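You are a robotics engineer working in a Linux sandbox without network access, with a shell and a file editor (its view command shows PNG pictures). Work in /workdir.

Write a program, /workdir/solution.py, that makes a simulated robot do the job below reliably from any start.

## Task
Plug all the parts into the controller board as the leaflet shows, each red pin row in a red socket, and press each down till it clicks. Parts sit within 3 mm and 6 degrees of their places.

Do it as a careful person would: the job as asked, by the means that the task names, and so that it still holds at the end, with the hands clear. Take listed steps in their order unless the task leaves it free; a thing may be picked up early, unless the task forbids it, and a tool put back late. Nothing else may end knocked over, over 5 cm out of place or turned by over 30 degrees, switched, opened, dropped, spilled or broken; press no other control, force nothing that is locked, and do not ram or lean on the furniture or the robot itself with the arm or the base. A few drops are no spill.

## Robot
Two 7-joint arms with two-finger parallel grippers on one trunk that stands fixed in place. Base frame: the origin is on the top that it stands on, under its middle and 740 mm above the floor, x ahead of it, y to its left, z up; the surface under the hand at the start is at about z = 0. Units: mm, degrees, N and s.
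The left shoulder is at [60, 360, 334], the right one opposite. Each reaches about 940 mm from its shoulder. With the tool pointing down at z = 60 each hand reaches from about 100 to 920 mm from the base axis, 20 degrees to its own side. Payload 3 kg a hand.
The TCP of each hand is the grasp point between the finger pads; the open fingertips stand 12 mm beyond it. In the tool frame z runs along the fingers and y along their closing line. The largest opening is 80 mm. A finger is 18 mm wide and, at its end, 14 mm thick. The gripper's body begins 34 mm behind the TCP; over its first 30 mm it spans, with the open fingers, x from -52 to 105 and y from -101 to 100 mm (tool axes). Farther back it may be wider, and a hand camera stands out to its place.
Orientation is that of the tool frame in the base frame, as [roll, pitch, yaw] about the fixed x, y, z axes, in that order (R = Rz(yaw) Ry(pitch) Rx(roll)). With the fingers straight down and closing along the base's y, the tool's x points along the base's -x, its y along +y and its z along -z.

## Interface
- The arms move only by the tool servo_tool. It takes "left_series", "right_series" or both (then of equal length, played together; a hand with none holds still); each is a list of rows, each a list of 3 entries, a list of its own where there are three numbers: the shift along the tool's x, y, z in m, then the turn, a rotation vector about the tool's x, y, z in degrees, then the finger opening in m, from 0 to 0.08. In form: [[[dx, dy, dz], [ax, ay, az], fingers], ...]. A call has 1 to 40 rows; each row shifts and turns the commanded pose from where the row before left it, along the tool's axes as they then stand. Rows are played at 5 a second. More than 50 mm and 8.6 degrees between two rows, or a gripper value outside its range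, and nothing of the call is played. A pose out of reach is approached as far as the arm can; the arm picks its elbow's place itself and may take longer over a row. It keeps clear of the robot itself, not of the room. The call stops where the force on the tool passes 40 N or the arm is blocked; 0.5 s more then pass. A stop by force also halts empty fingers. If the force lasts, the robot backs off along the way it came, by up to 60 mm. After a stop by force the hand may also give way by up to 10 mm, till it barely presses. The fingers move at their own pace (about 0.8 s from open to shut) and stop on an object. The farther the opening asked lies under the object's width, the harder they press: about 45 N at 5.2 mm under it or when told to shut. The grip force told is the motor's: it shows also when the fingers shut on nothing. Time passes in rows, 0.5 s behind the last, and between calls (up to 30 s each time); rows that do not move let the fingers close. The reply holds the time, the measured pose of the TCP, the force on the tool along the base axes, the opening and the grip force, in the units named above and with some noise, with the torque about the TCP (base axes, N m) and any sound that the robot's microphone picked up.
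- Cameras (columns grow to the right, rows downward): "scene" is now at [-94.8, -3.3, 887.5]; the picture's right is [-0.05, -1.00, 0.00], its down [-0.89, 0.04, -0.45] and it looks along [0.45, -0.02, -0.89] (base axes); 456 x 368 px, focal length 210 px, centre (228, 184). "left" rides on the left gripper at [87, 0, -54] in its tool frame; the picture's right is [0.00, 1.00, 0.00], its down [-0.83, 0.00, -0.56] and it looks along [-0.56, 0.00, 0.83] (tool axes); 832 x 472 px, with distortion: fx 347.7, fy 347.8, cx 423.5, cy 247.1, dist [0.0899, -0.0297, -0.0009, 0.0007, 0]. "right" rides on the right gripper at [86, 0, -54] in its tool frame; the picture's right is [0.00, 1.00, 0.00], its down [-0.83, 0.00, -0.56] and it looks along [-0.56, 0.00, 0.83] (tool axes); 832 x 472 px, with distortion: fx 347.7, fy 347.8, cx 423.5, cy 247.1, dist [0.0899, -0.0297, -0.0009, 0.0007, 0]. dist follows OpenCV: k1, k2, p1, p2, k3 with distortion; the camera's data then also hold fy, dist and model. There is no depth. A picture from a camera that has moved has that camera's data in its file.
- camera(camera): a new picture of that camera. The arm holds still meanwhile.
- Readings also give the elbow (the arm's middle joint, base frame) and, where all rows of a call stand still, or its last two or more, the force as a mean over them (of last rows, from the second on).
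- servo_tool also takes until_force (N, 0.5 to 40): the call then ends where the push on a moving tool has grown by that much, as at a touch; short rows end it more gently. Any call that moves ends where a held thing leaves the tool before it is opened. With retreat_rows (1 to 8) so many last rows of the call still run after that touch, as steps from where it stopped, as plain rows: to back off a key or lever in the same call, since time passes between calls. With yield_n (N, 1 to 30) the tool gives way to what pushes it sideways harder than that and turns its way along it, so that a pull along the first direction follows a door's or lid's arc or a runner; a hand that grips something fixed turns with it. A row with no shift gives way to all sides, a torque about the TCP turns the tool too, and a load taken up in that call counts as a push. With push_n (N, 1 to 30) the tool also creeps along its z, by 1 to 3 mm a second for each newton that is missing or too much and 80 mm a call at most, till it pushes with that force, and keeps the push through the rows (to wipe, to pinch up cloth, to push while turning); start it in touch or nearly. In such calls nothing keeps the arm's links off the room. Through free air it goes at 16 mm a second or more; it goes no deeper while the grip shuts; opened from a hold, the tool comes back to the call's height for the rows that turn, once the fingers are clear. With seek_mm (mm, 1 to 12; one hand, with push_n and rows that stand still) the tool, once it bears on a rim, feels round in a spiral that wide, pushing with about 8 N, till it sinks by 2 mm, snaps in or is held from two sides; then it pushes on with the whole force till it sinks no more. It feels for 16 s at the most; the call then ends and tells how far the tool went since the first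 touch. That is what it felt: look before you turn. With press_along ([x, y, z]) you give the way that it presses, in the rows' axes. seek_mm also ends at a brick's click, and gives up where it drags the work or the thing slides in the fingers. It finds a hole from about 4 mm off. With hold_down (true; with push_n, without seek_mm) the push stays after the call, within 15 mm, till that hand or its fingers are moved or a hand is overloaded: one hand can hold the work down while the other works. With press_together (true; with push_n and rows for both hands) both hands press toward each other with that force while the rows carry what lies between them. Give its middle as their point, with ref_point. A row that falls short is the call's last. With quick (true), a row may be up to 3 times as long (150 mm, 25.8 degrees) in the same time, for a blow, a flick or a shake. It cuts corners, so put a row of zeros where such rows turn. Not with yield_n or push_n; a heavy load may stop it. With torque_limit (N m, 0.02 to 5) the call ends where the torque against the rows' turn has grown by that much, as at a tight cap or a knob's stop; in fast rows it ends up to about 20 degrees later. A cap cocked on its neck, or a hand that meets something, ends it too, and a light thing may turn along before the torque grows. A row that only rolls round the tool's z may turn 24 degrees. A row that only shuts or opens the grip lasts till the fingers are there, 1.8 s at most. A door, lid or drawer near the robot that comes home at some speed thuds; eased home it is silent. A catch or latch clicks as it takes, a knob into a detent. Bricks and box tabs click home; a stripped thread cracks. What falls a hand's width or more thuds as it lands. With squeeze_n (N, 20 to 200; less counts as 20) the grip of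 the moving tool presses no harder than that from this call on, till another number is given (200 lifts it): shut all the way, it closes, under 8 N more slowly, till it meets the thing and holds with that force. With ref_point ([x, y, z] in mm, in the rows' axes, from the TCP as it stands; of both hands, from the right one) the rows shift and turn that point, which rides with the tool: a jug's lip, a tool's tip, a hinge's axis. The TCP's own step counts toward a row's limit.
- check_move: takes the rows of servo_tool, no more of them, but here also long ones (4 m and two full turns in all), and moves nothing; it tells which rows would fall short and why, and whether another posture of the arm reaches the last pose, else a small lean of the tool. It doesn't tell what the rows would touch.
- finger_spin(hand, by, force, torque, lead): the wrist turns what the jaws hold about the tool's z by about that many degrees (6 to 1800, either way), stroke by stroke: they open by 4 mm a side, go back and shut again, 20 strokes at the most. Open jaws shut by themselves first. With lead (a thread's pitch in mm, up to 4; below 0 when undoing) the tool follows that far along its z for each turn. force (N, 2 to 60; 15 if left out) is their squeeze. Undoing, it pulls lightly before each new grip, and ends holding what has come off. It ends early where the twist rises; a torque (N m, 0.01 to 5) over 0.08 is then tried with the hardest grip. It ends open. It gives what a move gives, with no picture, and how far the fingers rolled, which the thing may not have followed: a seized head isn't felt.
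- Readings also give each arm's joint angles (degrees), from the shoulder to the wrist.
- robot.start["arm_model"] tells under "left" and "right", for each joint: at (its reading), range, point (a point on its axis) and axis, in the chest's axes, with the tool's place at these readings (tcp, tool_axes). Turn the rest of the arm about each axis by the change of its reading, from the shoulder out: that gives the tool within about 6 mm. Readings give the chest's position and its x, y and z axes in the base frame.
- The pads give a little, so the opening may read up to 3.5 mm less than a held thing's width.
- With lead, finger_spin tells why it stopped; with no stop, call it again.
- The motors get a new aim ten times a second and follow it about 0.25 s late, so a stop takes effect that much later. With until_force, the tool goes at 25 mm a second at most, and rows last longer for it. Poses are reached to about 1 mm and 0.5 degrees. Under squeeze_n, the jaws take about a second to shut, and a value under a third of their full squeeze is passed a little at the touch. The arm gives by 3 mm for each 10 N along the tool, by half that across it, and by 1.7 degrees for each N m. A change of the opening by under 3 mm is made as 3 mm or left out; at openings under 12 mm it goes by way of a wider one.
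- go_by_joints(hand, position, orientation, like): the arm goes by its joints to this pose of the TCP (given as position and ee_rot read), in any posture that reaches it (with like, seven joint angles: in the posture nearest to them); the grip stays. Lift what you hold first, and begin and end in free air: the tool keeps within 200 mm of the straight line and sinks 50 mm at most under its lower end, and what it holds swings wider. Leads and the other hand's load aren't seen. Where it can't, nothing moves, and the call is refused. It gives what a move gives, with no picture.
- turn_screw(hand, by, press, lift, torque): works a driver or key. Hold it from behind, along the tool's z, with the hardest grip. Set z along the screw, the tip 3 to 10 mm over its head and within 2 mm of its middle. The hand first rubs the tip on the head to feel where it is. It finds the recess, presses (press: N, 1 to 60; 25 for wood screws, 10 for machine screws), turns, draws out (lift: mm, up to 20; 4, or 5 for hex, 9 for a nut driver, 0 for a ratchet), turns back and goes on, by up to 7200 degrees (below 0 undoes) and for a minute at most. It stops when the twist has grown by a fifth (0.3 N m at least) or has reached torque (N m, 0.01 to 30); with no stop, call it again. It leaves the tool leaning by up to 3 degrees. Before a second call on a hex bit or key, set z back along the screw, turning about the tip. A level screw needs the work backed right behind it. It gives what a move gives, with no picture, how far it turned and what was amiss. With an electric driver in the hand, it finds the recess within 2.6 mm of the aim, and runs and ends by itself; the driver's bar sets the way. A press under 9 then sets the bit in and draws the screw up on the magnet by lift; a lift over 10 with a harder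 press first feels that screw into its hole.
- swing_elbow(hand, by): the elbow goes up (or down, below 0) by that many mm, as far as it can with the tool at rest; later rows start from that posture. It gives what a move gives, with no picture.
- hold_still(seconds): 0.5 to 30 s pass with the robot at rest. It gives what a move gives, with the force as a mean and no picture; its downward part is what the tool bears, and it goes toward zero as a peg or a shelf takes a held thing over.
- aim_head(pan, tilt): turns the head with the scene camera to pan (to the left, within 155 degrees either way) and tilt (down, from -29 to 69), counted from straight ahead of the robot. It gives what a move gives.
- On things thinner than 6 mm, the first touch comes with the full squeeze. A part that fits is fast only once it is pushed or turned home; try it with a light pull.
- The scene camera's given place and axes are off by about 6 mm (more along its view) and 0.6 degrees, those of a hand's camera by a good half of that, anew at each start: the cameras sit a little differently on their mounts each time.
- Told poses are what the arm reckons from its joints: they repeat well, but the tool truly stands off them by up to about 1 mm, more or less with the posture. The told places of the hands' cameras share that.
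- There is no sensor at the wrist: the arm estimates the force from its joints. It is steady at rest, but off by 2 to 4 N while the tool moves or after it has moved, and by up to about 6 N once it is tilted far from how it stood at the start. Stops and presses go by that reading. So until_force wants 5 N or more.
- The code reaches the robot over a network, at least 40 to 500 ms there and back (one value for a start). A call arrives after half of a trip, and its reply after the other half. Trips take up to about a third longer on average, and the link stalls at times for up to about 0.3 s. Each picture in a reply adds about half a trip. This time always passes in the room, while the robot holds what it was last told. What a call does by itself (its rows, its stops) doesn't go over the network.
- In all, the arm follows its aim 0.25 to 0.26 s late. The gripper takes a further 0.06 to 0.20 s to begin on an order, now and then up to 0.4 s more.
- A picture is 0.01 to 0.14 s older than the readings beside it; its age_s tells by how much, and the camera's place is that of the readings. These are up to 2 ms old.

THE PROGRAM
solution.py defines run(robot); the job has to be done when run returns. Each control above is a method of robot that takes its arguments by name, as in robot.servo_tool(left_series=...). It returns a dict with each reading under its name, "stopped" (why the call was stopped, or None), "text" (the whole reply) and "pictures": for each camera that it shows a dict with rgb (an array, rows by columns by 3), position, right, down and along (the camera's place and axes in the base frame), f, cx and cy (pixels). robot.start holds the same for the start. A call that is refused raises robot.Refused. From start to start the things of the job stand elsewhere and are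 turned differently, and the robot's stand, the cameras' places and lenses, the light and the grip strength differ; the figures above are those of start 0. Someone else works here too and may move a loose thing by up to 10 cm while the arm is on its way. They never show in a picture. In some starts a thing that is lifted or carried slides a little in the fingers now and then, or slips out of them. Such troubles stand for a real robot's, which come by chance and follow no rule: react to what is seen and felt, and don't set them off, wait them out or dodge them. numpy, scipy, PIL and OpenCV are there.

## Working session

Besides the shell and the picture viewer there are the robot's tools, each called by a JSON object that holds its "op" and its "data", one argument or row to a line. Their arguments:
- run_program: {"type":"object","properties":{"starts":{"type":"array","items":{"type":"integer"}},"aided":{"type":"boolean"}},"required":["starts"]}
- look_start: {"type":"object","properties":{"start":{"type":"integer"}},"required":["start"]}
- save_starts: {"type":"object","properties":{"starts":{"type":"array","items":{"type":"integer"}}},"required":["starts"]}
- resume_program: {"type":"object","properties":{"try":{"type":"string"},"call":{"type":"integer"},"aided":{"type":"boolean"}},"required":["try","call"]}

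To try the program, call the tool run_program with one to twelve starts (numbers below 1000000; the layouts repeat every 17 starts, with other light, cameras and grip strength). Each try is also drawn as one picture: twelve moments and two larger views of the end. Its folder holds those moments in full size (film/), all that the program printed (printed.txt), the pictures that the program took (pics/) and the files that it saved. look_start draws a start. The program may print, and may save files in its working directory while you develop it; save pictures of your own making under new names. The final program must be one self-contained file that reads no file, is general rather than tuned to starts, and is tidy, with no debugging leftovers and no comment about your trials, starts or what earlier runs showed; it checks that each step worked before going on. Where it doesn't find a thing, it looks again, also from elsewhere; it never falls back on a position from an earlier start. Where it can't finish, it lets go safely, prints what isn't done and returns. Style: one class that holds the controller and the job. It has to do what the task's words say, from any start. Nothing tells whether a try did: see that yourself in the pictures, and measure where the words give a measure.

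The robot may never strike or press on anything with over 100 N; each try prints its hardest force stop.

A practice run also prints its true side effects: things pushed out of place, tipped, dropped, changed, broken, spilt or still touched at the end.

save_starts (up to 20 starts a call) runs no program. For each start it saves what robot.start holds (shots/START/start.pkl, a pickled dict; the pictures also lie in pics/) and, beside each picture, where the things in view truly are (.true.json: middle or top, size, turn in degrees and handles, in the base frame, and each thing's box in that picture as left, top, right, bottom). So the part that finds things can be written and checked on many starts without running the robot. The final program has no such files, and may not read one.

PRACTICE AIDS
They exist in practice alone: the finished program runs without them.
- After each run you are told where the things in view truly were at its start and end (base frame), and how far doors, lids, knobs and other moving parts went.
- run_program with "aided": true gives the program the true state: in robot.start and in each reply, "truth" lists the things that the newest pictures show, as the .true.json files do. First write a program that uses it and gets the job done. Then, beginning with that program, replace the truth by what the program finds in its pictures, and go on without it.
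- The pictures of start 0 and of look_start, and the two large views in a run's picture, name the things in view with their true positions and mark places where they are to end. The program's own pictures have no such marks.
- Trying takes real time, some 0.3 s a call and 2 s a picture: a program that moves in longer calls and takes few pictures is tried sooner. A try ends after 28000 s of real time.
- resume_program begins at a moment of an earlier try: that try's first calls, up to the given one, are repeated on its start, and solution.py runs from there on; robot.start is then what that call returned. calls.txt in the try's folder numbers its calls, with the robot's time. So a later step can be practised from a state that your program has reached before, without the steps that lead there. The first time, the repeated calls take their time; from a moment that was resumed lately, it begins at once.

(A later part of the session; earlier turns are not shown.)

```bash
cd /workdir; cat src/i_handle.py
```

```text
    # ----- picking up, passing on and putting down -----

    def obstacles(self, spot, without):
        boxes = np.vstack([self.scenery(without), self.barred])
        return boxes[point_gaps(spot[None], boxes)[0] < 150]

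    def seat_cost(self, part, seats):
        return seating(seats, self.obstacles(seats[0, :3, 3], part))

    def seat_stances(self, hand, step, grips, part):
        """For grips that carry their parts to a step's seats: the postures over those, and the costs."""
        seats = self.seats(step)
        tools = (seats[:, None] @ grips.tool).reshape(-1, 4, 4)
        q, cost = self.stances(hand, shift(z=45) @ tools, tools, hand_boxes(grips.opening.max()))
        strain = np.array([self.seat_cost(part, seat[None])(grips) for seat in seats])
        return q.reshape(len(seats), -1, 7), 0.25 * cost.reshape(len(seats), -1) + strain - strain.min(0), strain

    def choose_grip(self, part, step):
        """The hand, the grip and the posture to begin with, by the easiest way from here into the socket."""
        columns = np.array([arm.shoulder[:2] for arm in self.arms.values()])
        pick, offers = picking(part.pose, self.obstacles(part.pose[:3, 3], part), columns), []
        plans = [([[pick]], 12)]
        if step:
            put = self.seat_cost(part, self.seats(step))
            plans = [([[pick, put]], 0), ([[pick, firm], [put]], 1.5), ([[pick, firm], [firm], [put]], 4), *plans]
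        for demands, trouble in plans:
            if offers and min(offer[0] for offer in offers) < trouble + 4.5:
                break
            chains = plan_grips(part.kind, demands, self.random)
            for hand in HANDS if chains else ():
                first, last = (bundled([chain.grips[k] for chain in chains]) for k in (0, -1))
                tools = part.pose @ first.coming
                q, cost = self.stances(hand, tools @ shift(z=-50), tools, hand_boxes(first.opening.max()))
                cost = 0.25 * cost + [trouble + chain.cost for chain in chains]
                if demands != [[pick]]:
                    cost += self.seat_stances(hand if len(demands) % 2 else OTHER[hand], step, last, part)[1].min(0)
                cost += self.random.exponential(0.7 * part.tries, len(cost))
                if np.isfinite(cost.min()):
                    offers.append((cost.min(), hand, some_of(first, cost.argmin()), q[cost.argmin()]))
        return min(offers, key=lambda offer: offer[0])[1:] if offers else None

    def reach(self, hand, goal, floor=None):
        """Feel the open fingers' way to a pose. If a floor lies just under it, find that by touch first."""
        self.glide(hand, goal @ shift(z=(inverse(goal) @ self.tool(hand))[2, 3]))
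        if self.glide(hand, goal @ shift(z=-4), pace=5, until_force=9):
            free = self.glide(hand, goal if floor is None else shift(z=-floor - 1.5) @ goal, pace=1.5, until_force=6)
            above = self.tool(hand)[2, 3] - goal[2, 3]
            if floor is not None and above < 2.5:
                goal = goal if free else shift(z=above + max(floor, 0.3)) @ goal
                self.glide(hand, goal)
        return goal if apart(self.tool(hand), goal)[0] < 2.5 else None

    def back_off(self, hand, mm=45):
        return self.glide(hand, self.tool(hand) @ shift(z=-mm), pace=5, until_force=15)

    def grasp(self, hand, part, grip, goal):
        """Shut the fingers that have come to the goal; if they hold no such part, draw back and give up."""
        if goal is not None:
            self.fingers(hand, 0)
        if goal is None or self.width(hand) < 2 or (abs(self.width(hand) + 1 - grip.width) > 3 and grip.rough < 1.5):
            self.fingers(hand, grip.opening)
            self.back_off(hand)
            raise Setback("the fingers do not get hold of it")
        short = (inverse(self.tool(hand)) @ goal)[:3, 3] * [1, 0, 1]
        part.grip, part.hold, part.pose = shift(*short) @ inverse(grip.tool), grip, None
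        self.held[hand] = part

    def pull_free(self, hand):
        """Raise a hand's part by about a pin's length, rocking it if it sticks; tells whether it has come."""
        start = self.tool(hand)
        for rock in np.tile([[1.5, 0], [0, 1.5]], (10, 1)):
            if self.glide(hand, shift(z=7) @ start, pace=1.5, until_force=10) or self.width(hand) < 2:
                return True
            pulled = shift(z=self.tool(hand)[2, 3] + 3.5 - start[2, 3]) @ start
            self.glide(hand, pulled @ shift(*rock), pulled @ shift(*-rock), pulled, pace=1.5, rest=1)
            if self.tool(hand)[2, 3] > start[2, 3] + 6:
                return True
            self.glide(hand, self.tool(hand))
        return False

    def lift(self, hand):
        """Lift a hand's part clear. If it sticks, or if the board comes along with it, leave it where it was."""
        part, start = self.held[hand], self.tool(hand)
        free, spot = self.pull_free(hand), carry(start @ part.grip, np.zeros(3))
        if free and self.over_board(start @ part.grip):
            board, _ = self.sight_sockets(self.look(hand), spot, self.tool(hand) @ inverse(start) @ self.board)
            free = carry(board @ inverse(self.board), spot)[2] < spot[2] + 3
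        if not (free and self.pull_free(hand)):
            self.glide(hand, start, pace=1.5, until_force=12)
            self.let_go(hand)
            part.fast, part.pressed = self.over_board(part.pose), False
            raise Setback("it sticks fast")
        part.fast = part.pressed = False
        self.glide(hand, shift(z=45) @ self.aim[hand], pace=15)
        need(self.width(hand) > 2, "it slips out of the fingers")

    def pick_up(self, part, step):
        """Take a loose part; returns the hand that has it, or None if the fingers have no room round it."""
        choice = self.choose_grip(part, step)
        part.tries += 1
        if choice is None:
            return None
        hand, grip, q = choice
        self.fingers(hand, grip.opening)
        need(self.travel(hand, q), "the arm finds no way to it")
        found = self.measure(part, [self.look(hand)], part.pose, ((1.5, 1.5, 0.6), 1.5), ((3, 3, 0.8), (2, 2, 6)))
        off, turned = apart(found.pose, part.pose)
        need(credible(found) and off < 5 and turned < 10, "it has been moved")
        part.pose, part.lead = found.pose, found.lead
        goal = part.pose @ grip.coming
        tips = corners(placed(goal, hand_boxes(grip.opening)[:2])).reshape(-1, 3)
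        floor = (tips[:, 2] - floor_heights(tips[:, :2], self.ground())).min()
        self.grasp(hand, part, grip, self.reach(hand, goal, floor if abs(floor) < 2 else None))
        self.lift(hand)
        return hand

    def side_view(self, hand):
        """The other camera's picture, if it can be had, of the far side of a hand's part."""
        part, tool = self.held[hand], self.tool(hand)
        heading = np.degrees(np.arctan2(tool[1, 0], tool[0, 0]))
        view = self.look_at(OTHER[hand], middle_of(part.kind, tool @ part.grip), 185, heading, 25, 100)
        self.travel(OTHER[hand], self.rest_posture(OTHER[hand]), other_stays=True)
        return [view] if view else []

    def examine(self, hand, views, fresh=False):
        """Measure how a part sits in the fingers; between the pads it mostly slides and swivels."""
        need(self.width(hand) > 2, "it slips out of the fingers")
        part, tool = self.held[hand], self.tool(hand)
        doubt = ((1.2, 0.4, 1), (1.5, 4, 2)) if fresh else ((0.7, 0.4, 0.5), (1, 1.2, 1))
        expected, doubt, slip = tool @ part.grip, (*doubt, tool[:3, :3]), ((3, 1, 3), (5, 12, 4), tool[:3, :3])
        found = self.measure(part, views, expected, doubt, slip)
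        if len(views) == 1 and (found.share < 0.25 or apart(found.pose, expected)[0] > 1.1 + 0.4 * fresh):
            found = self.measure(part, views + self.side_view(hand), expected, doubt, slip)
        if found.share < 0.25:
            middles = [middle_of(part.kind, expected), carry(tool, 10 * UP)]
            elsewhere = max(search_free(part.kind, found.patches, middles), key=lambda one: one.edges)
            found = elsewhere if elsewhere.edges > 1.3 * found.edges + 2 else found
        need(credible(found), "it cannot be made out in the fingers")
        part.grip, part.lead = inverse(tool) @ found.pose, found.lead
        part.hold.tool = inverse(part.grip)

    def meeting(self, giver, grip):
        """Postures in which one hand holds its part out and the other stands before it, or None."""
        taker, scenery = OTHER[giver], self.scenery()
        tools = {giver: self.held[giver].hold.tool, taker: grip.tool}
        askew = sum(angle(TURNS @ tools[hand][:3, 2], np.array([0.15, -SIDE[hand], -0.9])) ** 2 for hand in HANDS)
        foam = min(carry(self.mat, grid((-220, 220), [0], [0]))[:, 1], key=abs)
        places = grid((330, 410), (0, foam), (140, 220, 300))
        P = pose(TURNS[np.argsort(askew)[:30], None], places).reshape(-1, 4, 4)
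        give, cost = self.postures(giver, P @ tools[giver], self.load(giver), scenery, 15)
        take, more = self.postures(taker, P @ grip.tool @ shift(z=-50), hand_boxes(grip.opening), scenery, 15)
        cost += more + P[:, 2, 3] / 60 + 1.5 * (P[:, 1, 3] == 0)
        for k in np.argsort(cost)[:min(15, np.isfinite(cost).sum())]:
            coming = follow(self.arms[taker], take[k], P[k] @ grip.tool)
            leaving = follow(self.arms[giver], give[k], P[k] @ tools[giver] @ shift(z=-50))
            if (coming is not None and leaving is not None
                    and self.room(taker, take[k:k + 1], hand_boxes(grip.opening), scenery, give[k])[0] > 8
                    and self.room(taker, coming[-1:], PALM[-1:], scenery, give[k])[0] > 5
                    and self.room(giver, leaving[-1:], PALM, scenery)[0] > 8):
                return cost[k], give[k], take[k]
        return None

    def choose_meeting(self, giver, step):
        """The other hand's grip and both postures for passing a part on, on the easiest way to its socket."""
        part, offers = self.held[giver], []
        put = self.seat_cost(part, self.seats(step))
        for demands, hand, trouble in (([[put]], OTHER[giver], 0), ([[firm], [put]], giver, 2.5)):
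            if offers and min(offer[0] for offer in offers) < trouble + 5:
                break
            chains = plan_grips(part.kind, demands, self.random, part.hold)
            if chains:
                cost = self.seat_stances(hand, step, bundled([chain.grips[-1] for chain in chains]), part)[1].min(0)
                cost += [trouble + chain.cost for chain in chains]
                for k in np.argsort(cost)[:min(4, np.isfinite(cost).sum())]:
                    meeting = self.meeting(giver, chains[k].grips[0])
                    offers += [(cost[k] + 0.15 * meeting[0], chains[k].grips[0], *meeting[1:])] if meeting else []
        need(offers, "the other hand cannot take it over")
        return min(offers, key=lambda offer: offer[0])[1:]

    def hand_over(self, giver, step):
        """Pass a part to the other hand for a better grip; returns the hand that has it in the end."""
        part, taker = self.held[giver], OTHER[giver]
        grip, give, take = self.choose_meeting(giver, step)
        self.fingers(taker, grip.opening)
        need(self.travel(giver, give) and self.travel(taker, take, other_stays=True), "the hands do not meet")
        view, planned = self.look(taker), part.hold.tool
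        self.examine(giver, [self.look(giver), view])
        if apart(planned, part.hold.tool)[1] > 20 or passing(part.hold, grip) > 5:
            return giver
        found = self.measure(part, [view], self.tool(giver) @ part.grip, (0.8, 0.3))
        opening = part.hold.opening
        self.grasp(taker, part, grip, self.reach(taker, found.pose @ grip.tool))
        self.held[giver] = None
        self.fingers(giver, opening)
        self.back_off(giver, 50)
        self.examine(taker, [self.look(taker), self.look(giver)], fresh=True)
        return taker

    def let_go(self, hand):
        part, self.held[hand] = self.held[hand], None
        part.pose = self.tool(hand) @ part.grip
        self.fingers(hand, max(part.hold.opening, self.width(hand) + 5))
        self.back_off(hand)

    def put_down(self, hand):
        """Lay a hand's part on a free, level spot within easy reach."""
        spots = carry(self.mat, grid(range(-420, 421, 20), range(-80, 81, 20), [0]))
        floors = floor_heights(spots[:, None, :2] + grid((-35, 0, 35), (-35, 0, 35)), self.ground())
        spots[:, 2] = floors.max(1)
        others = np.vstack([self.barred, self.scenery()[len(self.ground()):]])
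        cost = (np.linalg.norm(spots - self.tool(hand)[:3, 3], axis=1) / 80 + np.abs(spots[:, 1]) / 200
                + np.maximum(350 - spots[:, 0], 0) / 25 + np.maximum(55 - point_gaps(spots, others).min(1), 0) / 4
                + 99 * ((np.ptp(floors, axis=1) > 1) | (spots[:, 2] > FOAM + 1)))
        best, rot = np.argsort(cost)[:36:2], turn("z", np.arange(0, 360, 45)) @ DOWN
        depth = corners(self.load(hand))[..., 2].max()
        tools = pose(rot, spots[best, None] + depth * UP).reshape(-1, 4, 4)
        q, effort = self.stances(hand, shift(z=50) @ tools, tools, self.load(hand))
        for k in np.argsort(effort + 2 * np.repeat(cost[best], len(rot)))[:min(8, np.isfinite(effort).sum())]:
            if self.travel(hand, q[k]):
                self.glide(hand, shift(z=6) @ tools[k], pace=5, until_force=9)
                break
        self.glide(hand, shift(z=-self.tool(hand)[2, 3]) @ self.aim[hand], pace=2, until_force=6)
        self.let_go(hand)

    def empty_hands(self):
        """Put down what is held, and look for what has been lost."""
        for hand, part in self.held.items():
            if part is None:
                continue
            self.glide(hand, shift(z=max(100 - self.tool(hand)[2, 3], 0)) @ self.aim[hand], pace=5, rest=4,
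                       until_force=10)
            if self.width(hand) > 2:
                self.put_down(hand)
            else:
                self.held[hand] = None
                self.fingers(hand, 80)
                self.forget(part, self.tool(hand)[:3, 3])
```

```bash
cd /workdir; cat src/j_job.py src/z_run.py
```

```text
    # ----- plugging in -----

    def line_up(self, hand, view, step, twin):
        """Correct the board's pose by a picture of a step's socket; returns the tool's pose that seats its part."""
        board, share = self.sight_sockets(view, self.seats(step)[0, :3, 3])
        need(share > 0.22, "the board is not where it was")
        self.move_board(board)
        return self.seats(step)[twin] @ self.held[hand].hold.tool

    def height_in(self, step, T):
        """How high a part at T stands over a step's seat; infinite unless its pins are over their holes."""
        seat = alike(step[0], self.seats(step)[0], T)
        (x, y, z), turned = (inverse(seat) @ T)[:3, 3], apart(seat, T)[1]
        return max(z, turned / 3) if np.hypot(x, y) < 2.2 and z < step[0].entry + 1.5 and turned < 13 else np.inf

    def press(self, hand, force, goal):
        """Push straight down, step by step up to a force, and ease off as soon as something clicks."""
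        clicks, pauses = self.clicks, 0
        while self.clicks == clicks and pauses < 2 and self.tool(hand)[2, 3] > goal[2, 3] - 5:
            missing = force - np.linalg.norm(self.force(hand))
            pauses += missing < 3
            if not self.glide(hand, shift(z=-np.clip(0.25 * missing, 0.1, 3)) @ self.aim[hand], rest=1):
                break
        eased = self.tool(hand)
        eased[:2, 3] = eased[:2, 3] if self.clicks > clicks else goal[:2, 3]
        self.glide(hand, eased)

    def seek(self, hand, mm):
        """Feel round for the holes under a light push."""
        self.glide(hand, rest=8, push_n=16, seek_mm=mm, press_along=(-self.tool(hand)[2, :3]).tolist())
        self.aim[hand] = shift(z=-0.3 * self.force(hand)[2]) @ self.tool(hand)

    def push_in(self, hand, step, twin, goal, leeway):
        """Set a held part on its socket and press it in; tells whether its pins are in the holes."""
        part, clicks, entry = self.held[hand], self.clicks, step[0].entry
        if not self.glide(hand, shift(z=40) @ goal, shift(z=entry + 5) @ goal, pace=5, until_force=9):
            return False
        goal = self.line_up(hand, self.look(hand), step, twin)
        height = lambda: self.tool(hand)[2, 3] - goal[2, 3]
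        self.glide(hand, shift(z=entry + 2) @ goal, shift(z=-1) @ goal, pace=1.5, until_force=6)
        too_low = step[0].pins and height() < entry - 2.5 - leeway
        if self.clicks == clicks and (too_low or height() > entry + leeway):
            return False
        if self.clicks == clicks:
            self.press(hand, 15, goal)
        if self.clicks == clicks and height() > entry - 2:
            self.seek(hand, 1 + leeway / 2)
        if self.clicks == clicks and height() < entry - 1.5:
            self.press(hand, 35, goal)
        part.fast = self.clicks > clicks
        if not part.fast:
            with suppress(Setback):
                view = self.look(hand)
                self.examine(hand, [view])
                self.line_up(hand, view, step, twin)
        return part.fast or self.height_in(step, self.tool(hand) @ part.grip) < entry - 2

    def plug_in(self, hand, step):
        """Press a held part into its socket and let go; tells whether the grip allowed that."""
        part = self.held[hand]
        for attempt in range(3):
            q, cost, strain = self.seat_stances(hand, step, some_of(part.hold, None), part)
            twin = cost.argmin()
            if strain[twin, 0] > 8.5 or np.isinf(cost[twin, 0]):
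                return False
            need(self.travel(hand, q[twin, 0]), "the arm finds no way to its socket")
            view = self.look(hand)
            self.examine(hand, [view] + (self.side_view(hand) if attempt else []))
            goal = self.line_up(hand, view, step, twin)
            strain = self.seat_cost(part, self.seats(step)[twin, None])(some_of(part.hold, None))[0]
            if strain > 11 or apart(self.tool(hand), goal)[1] > 25:
                return False
            if self.push_in(hand, step, twin, goal, 1 + attempt):
                self.let_go(hand)
                part.step, part.pose = step, self.seats(step)[twin]
                self.secure(part, [self.look(hand)])
                return True
            self.lift(hand)
        raise Setback("its pins do not find the holes")

    def stands(self, part, views):
        """How high over its seat the pictures show a part; infinite if it is not in there, the right way round."""
        seat = alike(part.kind, self.seats(part.step)[0], part.pose)
        part.lead = min(part.lead, 30)
        found = self.measure(part, views, seat, SNUG, (3, 8), 1.25 if part.fast else 1.04)
        return self.height_in(part.step, found.pose) if credible(found) else np.inf

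    def press_home(self, part):
        """Press on a part's top with shut fingers."""
        top = part.pose @ shift(z=corners(part.kind.hull)[..., 2].max())
        tools = top @ pose(turn("z", np.arange(0, 360, 30)) @ DOWN, TIP * UP)
        tight = crowding(box_gaps(placed(tools, hand_boxes(0)), self.obstacles(top[:3, 3], part)).min(1) - 3)
        tight += np.abs(tools[:, :3, 1] @ top[:3, int(part.kind.shape.size[0] > part.kind.shape.size[1])])
        offers = []
        for hand in HANDS:
            q, cost = self.stances(hand, shift(z=40) @ tools, tools, hand_boxes(0))
            k = (0.2 * cost + tight).argmin()
            offers.append((0.2 * cost[k] + tight[k], hand, q[k], tools[k]))
        cost, hand, q, tool = min(offers, key=lambda offer: offer[0])
        self.fingers(hand, 0)
        need(np.isfinite(cost) and self.travel(hand, q), "the arm finds no way to press it")
        if self.glide(hand, shift(z=8) @ tool, pace=5, until_force=9):
            clicks = self.clicks
            self.glide(hand, shift(z=-3) @ tool, pace=1.5, until_force=6)
            if self.clicks == clicks:
                self.press(hand, 35, tool)
            part.fast |= self.clicks > clicks
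        self.glide(hand, shift(z=40) @ tool)
        self.fingers(hand, 40)

    def secure(self, part, views):
        """Make sure that a part is pressed home and sits right; otherwise it counts as loose again."""
        for attempt in range(4):
            height = self.stands(part, views)
            if part.fast and height < (1.6 if attempt < 2 else 2.1):
                return
            if attempt == 3 or (np.isinf(height) and attempt):
                break
            if np.isfinite(height) and (attempt or not part.fast):
                self.press_home(part)
            views = self.close_views(part.pose[:3, 3])
        part.step, part.fast, part.pressed = None, False, True
        raise Setback("it does not click home")

    # ----- the job -----

    def clear_away(self, parts):
        """Move the first of some loose parts that can be had to a free spot."""
        for part in parts:
            hand = self.inspect(part) and self.pick_up(part, None)
            if hand:
                return self.put_down(hand)

    def neighbours(self, T, reach):
        """The loose parts near a pose, the nearest first."""
        return sorted([part for part in self.loose() if apart(part.pose, T)[0] < reach],
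                      key=lambda part: apart(part.pose, T)[0])

    def fit(self, step):
        """One attempt at a step of the leaflet."""
        self.clear_away([part for part in self.neighbours(self.seats(step)[0], 60)
                         if part.kind is not step[0] and self.over_board(part.pose)])
        part = self.locate(step[0])
        for place in self.open_steps():
            if place[0] is part.kind and not part.pressed and np.isfinite(self.height_in(place, part.pose)):
                part.step, part.pose = place, alike(part.kind, self.seats(place)[0], part.pose)
                return self.secure(part, self.close_views(part.pose[:3, 3]))
        hand = self.pick_up(part, step)
        if hand is None:
            self.clear_away(self.neighbours(part.pose, 90)[1:])
        need(hand, "the fingers have no room round it")
        need(part.hold.rough < 1.5, "it has to be laid down where the fingers have more room")
        self.examine(hand, [self.look(hand)], fresh=True)
        for _ in range(5):
            if self.plug_in(hand, step):
                return
            hand = self.hand_over(hand, step)
        raise Setback("no grip on it suits its socket")

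    def review(self):
        """Look the full board over once more, from two sides."""
        views = [view for x in (-55, 55) for view in self.close_views(carry(self.board, (x, 0, SEAT)))]
        for part in [part for part in self.parts if part.step]:
            spot = part.pose[:3, 3]
            self.secure(part, sorted(views, key=lambda view: angle(view.pose[:3, 2], spot - view.pose[:3, 3]))[:3])

    def open_steps(self):
        return [step for step in STEPS if all(part.step != step for part in self.parts)]

    def assemble(self):
        """Work through the leaflet, trying each step again after a setback."""
        for jitter in (0, 25, 25):
            views = self.get_bearings(jitter)
            if views:
                break
        else:
            return "the board is nowhere to be seen"
        self.take_stock(views, first=True)
        setbacks = dict.fromkeys([*STEPS, None], 0)
        while True:
            step = next(iter(self.open_steps()), None)
            try:
                self.empty_hands()
                if setbacks[step] % 4 == 3:
                    self.start_afresh()
                if step is None:
                    return self.review()
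                self.fit(step)
            except Setback as setback:
                setbacks[step] += 1
                if setbacks[step] == 12:
                    return str(setback)

    def finish(self, trouble):
        """Let go of everything, draw the arms back and tell what is not done."""
        with suppress(Setback):
            self.empty_hands()
        for hand in HANDS * 2:
            self.travel(hand, self.rest_posture(hand), other_stays=True)
        for hand in HANDS:
            self.fingers(hand, 80)
        if trouble:
            print("Not plugged in:", ", ".join(step[0].name for step in self.open_steps()), "-", trouble)
        else:
            print("All parts are plugged in.")
def run(robot):
    assembler = Assembler(robot)
    assembler.finish(assembler.assemble())
```

```bash
cd /workdir; cat src/a_head.py; cat src/g_look.py
```

```text
"""Plugs the parts of a controller kit into its board, in the order of the leaflet.

The hand cameras find the board and the parts by drawing box models of them into the pictures.
Each part is picked up as it lies, passed to the other hand if it has to be turned, lined up with
its socket by sight and pressed down until it clicks. Lengths are in mm and angles in degrees.
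"""
import re
from contextlib import suppress
from functools import cache

import cv2
import numpy as np
from scipy.ndimage import gaussian_filter
from scipy.optimize import least_squares
from scipy.sparse.csgraph import dijkstra
from scipy.spatial import ConvexHull
from scipy.spatial.transform import Rotation


class Record:
    """A bundle of named values."""

    def __init__(self, **values):
        vars(self).update(values)


class Setback(Exception):
    """A step did not work out."""


def in_lots(function, rows, size):
    """A function of many rows, worked out lot by lot to spare memory."""
    return np.concatenate([function(lot) for lot in np.array_split(rows, len(rows) // size + 1)])


def need(condition, trouble):
    if not condition:
        raise Setback(trouble)
    # ----- looking -----

    def ground(self, without=None):
        """The boxes that a loose part can lie on."""
        return np.vstack([placed(self.mat, np.vstack([TABLE.boxes, TRAY.boxes])), placed(self.board, BOARD_HULL),
                          *[placed(part.pose, part.kind.hull) for part in self.lying(without) if part.step]])

    def lying(self, without=None):
        """The parts that are in no hand."""
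        return [part for part in self.parts if part.pose is not None and part is not without]

    def loose(self, without=None):
        return [part for part in self.lying(without) if part.step is None]

    def over_board(self, T):
        return (np.abs((inverse(self.board) @ T)[:2, 3]) < BOARD.size[:2] / 2 + 5).all()

    def seats(self, step):
        """The poses in which a step's part sits in the board."""
        kind, x, y = step
        return self.board @ shift(x, y, SEAT) @ kind.twins[:1 if kind is KNOB else 2]

    def move_board(self, T):
        """Take a new pose for the board and for the parts in it."""
        for part in self.parts:
            if part.step:
                part.pose = T @ inverse(self.board) @ part.pose
        self.board = T

    def scenery(self, without=None):
        """The boxes that the arms have to keep off."""
        if self.mat is None:
            return UNKNOWN_ROOM
        return np.vstack([self.ground(without), placed(self.mat, FENCES), placed(self.leaflet, LEAFLET),
                          self.clutter, *[placed(part.pose, part.kind.hull) for part in self.loose(without)]])

    def around(self, without=None, board=True):
        """What is known to be in the pictures, as one shape."""
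        things = [(self.mat, TABLE), (self.mat, TRAY),
                  (np.eye(4), shaped(np.vstack([placed(self.leaflet, swollen(LEAFLET, 3)), self.clutter])))]
        things += [(part.pose, shaped(swollen(part.kind.hull, 1))) for part in self.lying(without)]
        things += [(self.tool(hand) @ part.grip, shaped(swollen(part.kind.hull, 1)))
                   for hand, part in self.held.items() if part not in (None, without)]
        return joined(*things, *[(self.board, BOARD)] * board)

    def look(self, hand):
        """A picture from a hand's camera, with the parts of the robot that may hide things in it."""
        self.glide(hand, rest=1)
        picture = self.listen(self.robot.camera(camera=hand))["pictures"][hand]
        other, tool = OTHER[hand], self.tool(hand)
        balls = arm_shape(self.arms[other], self.joints(other)[None])[1][0]
        robot = np.vstack([placed(tool, swollen(hand_boxes(self.width(hand) + 2.5)[:6], 1)),
                           placed(self.tool(other), swollen(hand_boxes(self.width(other) + 2.5), 1.5)),
                           [box(ball, [1.8 * radius] * 3) for ball, radius in zip(balls, ARM_RADII)],
                           swollen(self.stand, 6)])
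        return Record(lens=self.lens[hand], image=picture["rgb"].astype(np.float32) / 255, hand=hand,
                      pose=tool @ self.mount[hand], robot=shaped(robot))

    def look_from(self, hands, target, ways, costs):
        """A picture of a point, or None, by the cheapest of the ways: heading, downward pitch, roll, distance."""
        rot = turn("z", ways[:, 0]) @ turn("y", np.minimum(ways[:, 1], 90) - 90) @ LOOKING_DOWN @ turn("z", ways[:, 2])
        cameras, offers = pose(rot, target - rot[..., 2] * ways[:, 3:]), []
        for hand in hands:
            busy = self.held[OTHER[hand]] is not None
            q, cost = self.postures(hand, cameras @ inverse(self.mount[hand]), self.load(hand), self.scenery(), 12,
                                    self.joints(OTHER[hand]) if busy else None)
            offers += [(cost[k] + costs[k], hand, q[k], busy) for k in np.argsort(cost + costs)[:2]]
        for cost, hand, q, busy in sorted(offers, key=lambda offer: offer[0]):
            if cost < 25 and self.travel(hand, q, other_stays=busy):
                return self.look(hand)
        return None

    def look_at(self, hand, target, distance, heading, pitch, leeway=20):
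        """Take the camera to where it looks at a point along about this heading and downward pitch."""
        ways = grid(np.arange(-leeway, leeway + 1, 20), (0, 10, 20), (-30, 0, 30), (0, 25, 60))
        return self.look_from([hand], target, ways + [heading, pitch, 0, distance],
                              np.abs(ways) @ [0.6 / leeway ** 0.7, 0.12, 0.05, 0.1])

    def close_views(self, spot):
        """Two pictures of a spot from different sides."""
        ways = grid(np.arange(0, 360, 40) + self.random.uniform(0, 40), (58, 76), range(0, 360, 45), (170, 240))
        costs, views = (ways[:, 1] - 58) / 15 + (ways[:, 3] - 170) / 15, []
        for _ in range(2):
            view = self.look_from(HANDS, spot, ways, costs)
            if view:
                views.append(view)
                along = (turn("z", ways[:, 0]) @ turn("y", ways[:, 1]))[..., 0]
                costs = costs + np.maximum(42 - angle(along, view.pose[:3, 2]), 0) / 4
        return views

    # ----- getting to know the work place -----

    def find_kit(self, views):
        """Find the mat with the board on it, and the leaflet behind it, in pictures from high up."""
        shape = joined((np.eye(4), TRAY), (np.eye(4), shaped(BOARD.boxes[:2], BOARD.colour[:2])))
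        patches = [whole_picture(view, TABLE) for view in views]
        places = grid(range(180, 600, 30), range(-360, 361, 30), range(-170, 0, 10))
        T = pose(turn("z", places[:, 2]), places * [1, 1, 0])
        T = climb(shape, patches, T[np.argsort(-rate(shape, patches, T, 12))[:6]], (15, 15, 0), (0, 0, 4),
                  (8, 8, 4, 4, 2, 2, 2))[0]
        if judge(shape, patches, T).mean < 0.8:
            return False
        self.mat = T
        self.move_board(T)
        self.find_leaflet(views)
        return True

    def find_leaflet(self, views):
        """Find the line behind the mat where the bare table ends and the leaflet begins."""
        places = grid(range(-150, 151, 20), range(134, 330, 8), range(-16, 17, 4))
        T = self.mat @ pose(turn("z", places[:, 2]), places * [1, 1, 0])
        patches = [whole_picture(view, joined((self.mat, TABLE), (self.mat, TRAY))) for view in views]
        T = T[np.argsort(-rate(LEAFLET_FOOT, patches, T, 4))[:6]]
        self.leaflet = climb(LEAFLET_FOOT, patches, T, (8, 5, 0), (0, 0, 2), (3, 3, 1.5, 1.5, 1, 1))[0]

    def sight_board(self, view, turns=(0,)):
        """The pose of the bare board as one picture shows it, or None."""
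        patches = cuts([view], corners(placed(self.board, BOARD.boxes)), 20, self.around(board=False))
        found = []
        for T in self.board @ pose(turn("z", np.array(turns))):
            T = climb(BOARD, patches, np.array([T] * 3), (5, 5, 3), (0.2, 0.2, 1), (3, 3, 1.5, 1.5, 0.7, 0.7))[0]
            found.append(judge(BOARD, patches, align(BOARD, patches, T, 50, 50, smears=(2, 2, 1, 1, 0.5, 0.5, 0, 0))))
        found = max(found, key=lambda one: one.score)
        return found.pose if found.mean > 1.2 and found.seen > 0.5 else None

    def sight_pads(self, views, mount, opening):
        """Where the camera sees the point between its hand's open pads, given about how it is mounted."""
        shape, hidden = finger_pads(opening), placed(shift(y=opening / 2), PAD_COVERS)
        hidden = shaped(np.vstack([hidden, placed(HALF_TURNS[1], hidden)]))
        patches = [cut(Record(lens=view.lens, image=view.image, pose=mount, robot=hidden), corners(shape.boxes), 6,
                       NOTHING) for view in views]
        return (inverse(mount) @ align(shape, patches, np.eye(4), 20, 1e-3, smears=(3, 2, 2, 1, 1, 0.5, 0, 0)))[:3, 3]

    def calibrate(self, hand):
        """Learn how a camera truly sits on its hand, from the board and the hand's own pads."""
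        views, cameras, boards = [], [], []
        for heading, pitch in ((0, 75), (-90, 55), (-170, 75), (-45, 65), (45, 70)):
            view = self.look_at(hand, carry(self.board, PCB * UP), 230, heading * SIDE[hand], pitch)
            board = view and self.sight_board(view, (0,) if boards else (0, 180))
            if board is not None:
                self.move_board(upright(board))
                views.append(view)
                cameras.append(view.pose)
                boards.append(inverse(view.pose) @ board @ shift(z=PCB))
            if len(views) == 3:
                break
        else:
            return []
        board_at = lambda x: self.board @ twist([*x[6:9], 0, 0, x[9]])

        def misfit(x, pads):
            error = twist(x[:6])
            off = untwist(inverse(board_at(x) @ shift(z=PCB)) @ np.array(cameras) @ error @ np.array(boards))
            return np.r_[(off / np.repeat([0.5, 0.002], 3)).ravel(), x[:6] / np.repeat([3, 0.006], 3),
                         board_at(x)[2, 3] / 2, carry(self.mount[hand] @ error, pads).ravel() / 0.3]

        x = least_squares(misfit, np.zeros(10), loss="soft_l1", x_scale="jac", args=(np.zeros((0, 3)),)).x
        pads = self.sight_pads(views, self.mount[hand] @ twist(x[:6]), self.width(hand))
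        x = least_squares(misfit, x, loss="soft_l1", x_scale="jac", args=(pads,)).x
        self.move_board(board_at(x))
        for camera in (self.mount[hand], *[view.pose for view in views]):
            camera[:] = camera @ twist(x[:6])
        return views

    def survey(self, hand, places):
        """Pictures straight down on places given in the mat's frame."""
        views = [self.look_at(hand, carry(self.mat, (x, y, MAT)), 280, heading, 85, 40) for x, y, heading in places]
        return [view for view in views if view]

    def get_bearings(self, jitter=0):
        """Find the kit, calibrate the cameras on it, and take pictures of all that lies round it."""
        for hand in HANDS:
            self.asked[hand] = 80
            self.glide(hand, shift(z=max(350 - self.tool(hand)[2, 3], 1)) @ self.tool(hand))
        overviews = []
        for x, y in ((330, 190), (430, 260), (260, 130)):
            overviews += [self.look_at(hand, np.array([x, y * SIDE[hand], 0]), 480, 0, 85) for hand in HANDS]
            if self.find_kit([view for view in overviews if view]):
                break
        else:
            return []
        near, wide, boards = [], [], []
        for hand in HANDS:
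            self.travel(OTHER[hand], self.rest_posture(OTHER[hand]))
            views, side = self.calibrate(hand), SIDE[hand]
            if not views:
                return []
            boards.append(self.board)
            near += views
            places = [(-250 * side, -90, -60 * side), (-230 * side, 90, 0)] + [(-450 * side, 30, 0)] * (jitter > 0)
            wide += self.survey(hand, self.random.normal(places, jitter))
        self.move_board(boards[0] @ twist(untwist(inverse(boards[0]) @ boards[1]) / 2))
        self.mat = self.board @ pose(turn("z", 180 * (self.board[1, 0] * self.mat[1, 0] < 0)))
        patches = [whole_picture(view, shaped(placed(self.board, BOARD.boxes[:2]))) for view in wide]
        self.mat = align(TRAY, patches, self.mat, (20, 20, 0.01), (0.01, 0.01, 10), smears=(2, 1, 1, 0))
        self.find_leaflet(wide)
        return near + wide
```

```bash
cd /workdir; cat t24.py vp.py vm.py; PYTHONPATH=. python3 t24.py 020_start68 462 513 | cut -c1-200
```

```text
from rp import *
run='runs/'+sys.argv[1]; C=calls(run)
for n in range(int(sys.argv[2]),int(sys.argv[3])+1):
    nm,k,r=C[n]
    if nm=='camera': print(n,'cam',k['camera']); continue
    if isinstance(r,str): print(n,nm,r); continue
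    h=k.get('hand') or ('left' if 'left_series' in k else 'right'); rows=k.get(h+'_series')
    o={a:b for a,b in k.items() if 'series' not in a and a not in('hand','position','orientation','like','press_along')}
    t=r['text']
    print(n,'%.1f'%r['time'],nm[:2],h[0],len(rows) if rows else '',np.round(np.sum([x[0] for x in rows],0)*1000,1).tolist() if rows else '',o or '',r[h+'_position'],np.round(r[h+'_ee_rot']).astype(int).tolist(),'F',r[h+'_force'],'w',r[h+'_width'],str(r['stopped'] or '')[:60],t[t.find('heard'):][:20] if 'heard' in t else '')
from rp import *
run='runs/'+sys.argv[1]; C=calls(run); ims=[]
for n in map(int,sys.argv[2:]):
    while C[n][0]!='camera': n+=1
    im=cv2.imread(picfile(run,n,C[n][1]['camera']))[::-1,::-1].copy(); im=((im/255.)**.75*255).astype(np.uint8); cv2.putText(im,str(n),(5,20),0,.7,(0,255,255),2); ims.append(im[:,66:-66])
cv2.imwrite('/tmp/a.png',mont(ims,min(2,len(ims))))
# vm.py RUN n... : for the measure snapshots at these calls: picture, expected pose, found pose
from rp import *
exec(source())
run='runs/'+sys.argv[1]; ns=list(map(int,sys.argv[2:])); ims=[]
for sn in snaps(run,'measure'):
    if sn[1] in ns:
        s,a,k=restore(sn); part,views,T=a[:3]; f=s.measure(*a,**k); d=inverse(T)@f.pose
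        print(sn[1],sn[3][-2:],np.round(d[:3,3],1),'%.1f deg e%.1f sh%.2f'%(apart(d,np.eye(4))[1],f.edges,f.share))
        for v in views[:2]:
            A=s.around(part); row_=[show(v,part.kind.shape,T,A,250,False,6),show(v,part.kind.shape,T,A,250,True,6),show(v,part.kind.shape,f.pose,A,250,True,6)]
            cv2.putText(row_[0],str(sn[1]),(5,20),0,.6,(0,255,255),2); ims+=row_
cv2.imwrite('/tmp/a.png',mont(ims,6))Traceback (most recent call last):
  File "/workdir/t24.py", line 1, in <module>
    from rp import *
  File "/workdir/rp.py", line 2, in <module>
    import pickle,glob,sys,os,numpy as np,cv2
ModuleNotFoundError: No module named 'cv2'
```

```bash
cd /workdir; echo $PYTHONPATH; python3 t24.py 020_start68 462 513 | cut -c1-200; python3 vp.py 020_start68 465 480 483 487
```

```text
462 cam right
463 836.5 se r 7 [2.0, -0.0, 33.7] {'until_force': 9} [296.2, 89.6, 64.3] [180, 3, 1] F [-1.0, 1.1, -0.3] w 62.7  
464 837.4 se r 1 [0, 0, 0]  [296.3, 89.5, 64.5] [180, 3, 1] F [-1.0, 1.2, -0.3] w 62.7  
465 cam right
466 841.7 se r 8 [0.2, -0.0, 11.7] {'until_force': 6} [296.6, 89.2, 58.3] [180, 2, 1] F [-1.1, -0.5, 0.6] w 62.7 stopped in row 7 (right hand): the force on the tool changed 
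467 842.8 se r 2 [0.1, -0.0, 3.0]  [296.6, 89.3, 58.1] [180, 2, 0] F [-2.7, -2.6, 6.7] w 62.7  
468 843.9 se r 2 [0.1, -0.0, 1.8]  [296.7, 89.4, 58.0] [179, 2, 0] F [-3.3, -3.5, 9.8] w 62.7  
469 845.0 se r 2 [0.0, -0.0, 1.0]  [296.6, 89.4, 57.8] [179, 2, 0] F [-3.9, -4.6, 12.8] w 62.7  
470 846.0 se r 2 [0.0, -0.0, 0.2]  [296.7, 89.4, 57.8] [179, 2, 0] F [-3.8, -4.4, 12.6] w 62.7  
471 847.1 se r 2 [0.0, -0.0, 0.3]  [296.7, 89.6, 58.1] [179, 2, 0] F [-4.3, -5.5, 15.4] w 62.7  
472 848.0 se r 1 [-0.5, -0.0, -6.1]  [296.5, 89.6, 58.3] [180, 2, 0] F [1.4, 0.2, 0.6] w 62.7  
473 865.3 se r 8 [0, 0, 0] {'push_n': 16, 'seek_mm': 1.5} [296.2, 89.3, 56.2] [180, 3, 1] F [-6.1, -5.8, 8.2] w 62.7  
474 866.4 se r 2 [0.1, -0.0, 3.0]  [296.4, 89.8, 55.1] [179, 2, 1] F [-6.2, -6.8, 13.3] w 62.7  
475 867.5 se r 2 [0.1, -0.0, 3.0]  [296.4, 89.8, 52.9] [179, 2, 1] F [-7.7, -8.0, 14.6] w 62.7  heard: snap
476 868.6 se r 1 [-0.0, -0.5, -5.2]  [297.3, 91.3, 53.0] [180, 2, 0] F [-2.2, 0.0, -2.5] w 62.7  
477 870.0 se r 1 [0, 0, 0]  [298.2, 91.5, 53.0] [180, 2, 0] F [-1.4, -0.4, 0.1] w 73.7  
478 872.6 se r 10 [1.7, -1.6, -45.2] {'until_force': 15} [302.1, 94.3, 98.4] [180, 2, -1] F [-1.7, -1.1, -0.4] w 73.7  
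479 873.5 se r 1 [0, 0, 0]  [301.9, 94.4, 98.3] [180, 2, -1] F [-1.7, -1.1, -0.4] w 73.7  
480 cam right
481 876.3 go r    [303.9, 85.8, 124.6] [-180, -2, -10] F [-1.9, -0.4, -0.6] w 73.7  
482 877.2 se r 1 [0, 0, 0]  [303.9, 85.8, 124.5] [-180, -2, -10] F [-2.0, -0.6, -0.7] w 73.7  
483 cam right
484 880.6 go r    [389.3, -431.0, 585.9] [-165, -2, -93] F [-1.8, -0.4, 0.1] w 73.7  
485 883.0 go l    [307.1, 57.9, 111.8] [158, -10, -166] F [2.5, -1.2, 1.2] w 37.6  
486 883.9 se l 1 [0, 0, 0]  [307.4, 58.1, 112.0] [158, -10, -166] F [2.4, -1.2, 1.2] w 37.6  
487 cam left
488 887.4 go l    [293.6, 55.7, 114.6] [158, -10, 170] F [2.2, 0.7, 0.1] w 37.6  
489 888.2 se l 1 [0, 0, 0]  [293.6, 55.7, 114.4] [158, -10, 170] F [2.1, 0.7, 0.0] w 37.6  
490 cam left
491 891.0 go l    [350.1, 101.3, 98.6] [143, -28, -104] F [2.8, -0.1, 0.4] w 37.6  
492 891.8 se l 1 [0, 0, 0]  [350.4, 101.4, 98.1] [143, -28, -104] F [2.7, 0.7, 0.1] w 37.6  
493 cam left
494 900.6 se r 1 [0, 0, 0]  [389.7, -430.7, 585.9] [-165, -2, -93] F [-1.9, -0.6, 0.2] w 73.7  
495 903.5 go l    [389.5, 430.1, 586.2] [-166, 5, -97] F [0.9, 1.0, 1.9] w 37.6  
496 905.5 go r    [518.1, -164.7, 367.4] [-175, -8, -49] F [-0.9, -1.6, 0.9] w 73.7  
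497 907.2 go r    [295.8, 91.3, 102.5] [179, 0, 0] F [-1.2, -0.1, 0.1] w 73.7  
498 908.1 se r 1 [0, 0, 0]  [296.1, 91.0, 102.5] [180, 0, 0] F [-0.8, 0.1, 0.1] w 73.7  
499 cam right
500 910.1 se r 1 [0.6, -2.1, 0.1]  [297.2, 93.0, 102.5] [179, 0, 1] F [-0.9, 0.1, -0.4] w 73.7  
501 912.8 se r 10 [-0.0, 0.0, 45.2] {'until_force': 9} [296.5, 92.2, 57.2] [179, 0, 1] F [-0.7, 0.0, 0.2] w 73.7  
502 914.1 se r 3 [0.0, 0.0, 4.0] {'until_force': 6} [296.6, 91.8, 53.6] [178, 0, 1] F [-1.3, 0.2, 0.2] w 73.7  
503 915.7 se r 1 [0, 0, 0]  [296.7, 91.5, 53.7] [178, 0, 1] F [-1.1, 0.4, 0.4] w 62.7  
504 917.4 se r 5 [-0.2, 0.4, -7.4] {'until_force': 10} [296.7, 91.2, 59.8] [179, 0, 1] F [-0.5, -0.2, -4.0] w 62.7  
505 918.2 se r 1 [0, 0, 0]  [296.7, 91.2, 59.8] [179, 0, 1] F [-0.6, -0.2, -4.1] w 62.7  
506 cam right
507 922.9 se r 5 [0.0, 0.5, -6.1] {'until_force': 10} [296.7, 91.2, 65.8] [179, 0, 1] F [-0.6, -0.8, -3.3] w 62.7  
508 924.3 se r 4 [0.1, 1.0, -45.0]  [296.7, 91.0, 112.0] [179, 0, 1] F [-1.4, 0.0, -0.5] w 62.7  heard: pop
509 925.2 se r 1 [0, 0, 0]  [296.8, 91.0, 111.7] [179, 0, 1] F [-1.3, -0.1, -0.3] w 62.7  
510 cam right
511 928.3 go r    [295.9, 89.2, 99.1] [179, 0, 0] F [-0.2, -0.4, 0.6] w 62.7  
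512 929.2 se r 1 [0, 0, 0]  [295.8, 89.1, 99.2] [179, 0, 0] F [-0.3, -0.3, 0.6] w 62.7  
513 cam right
```

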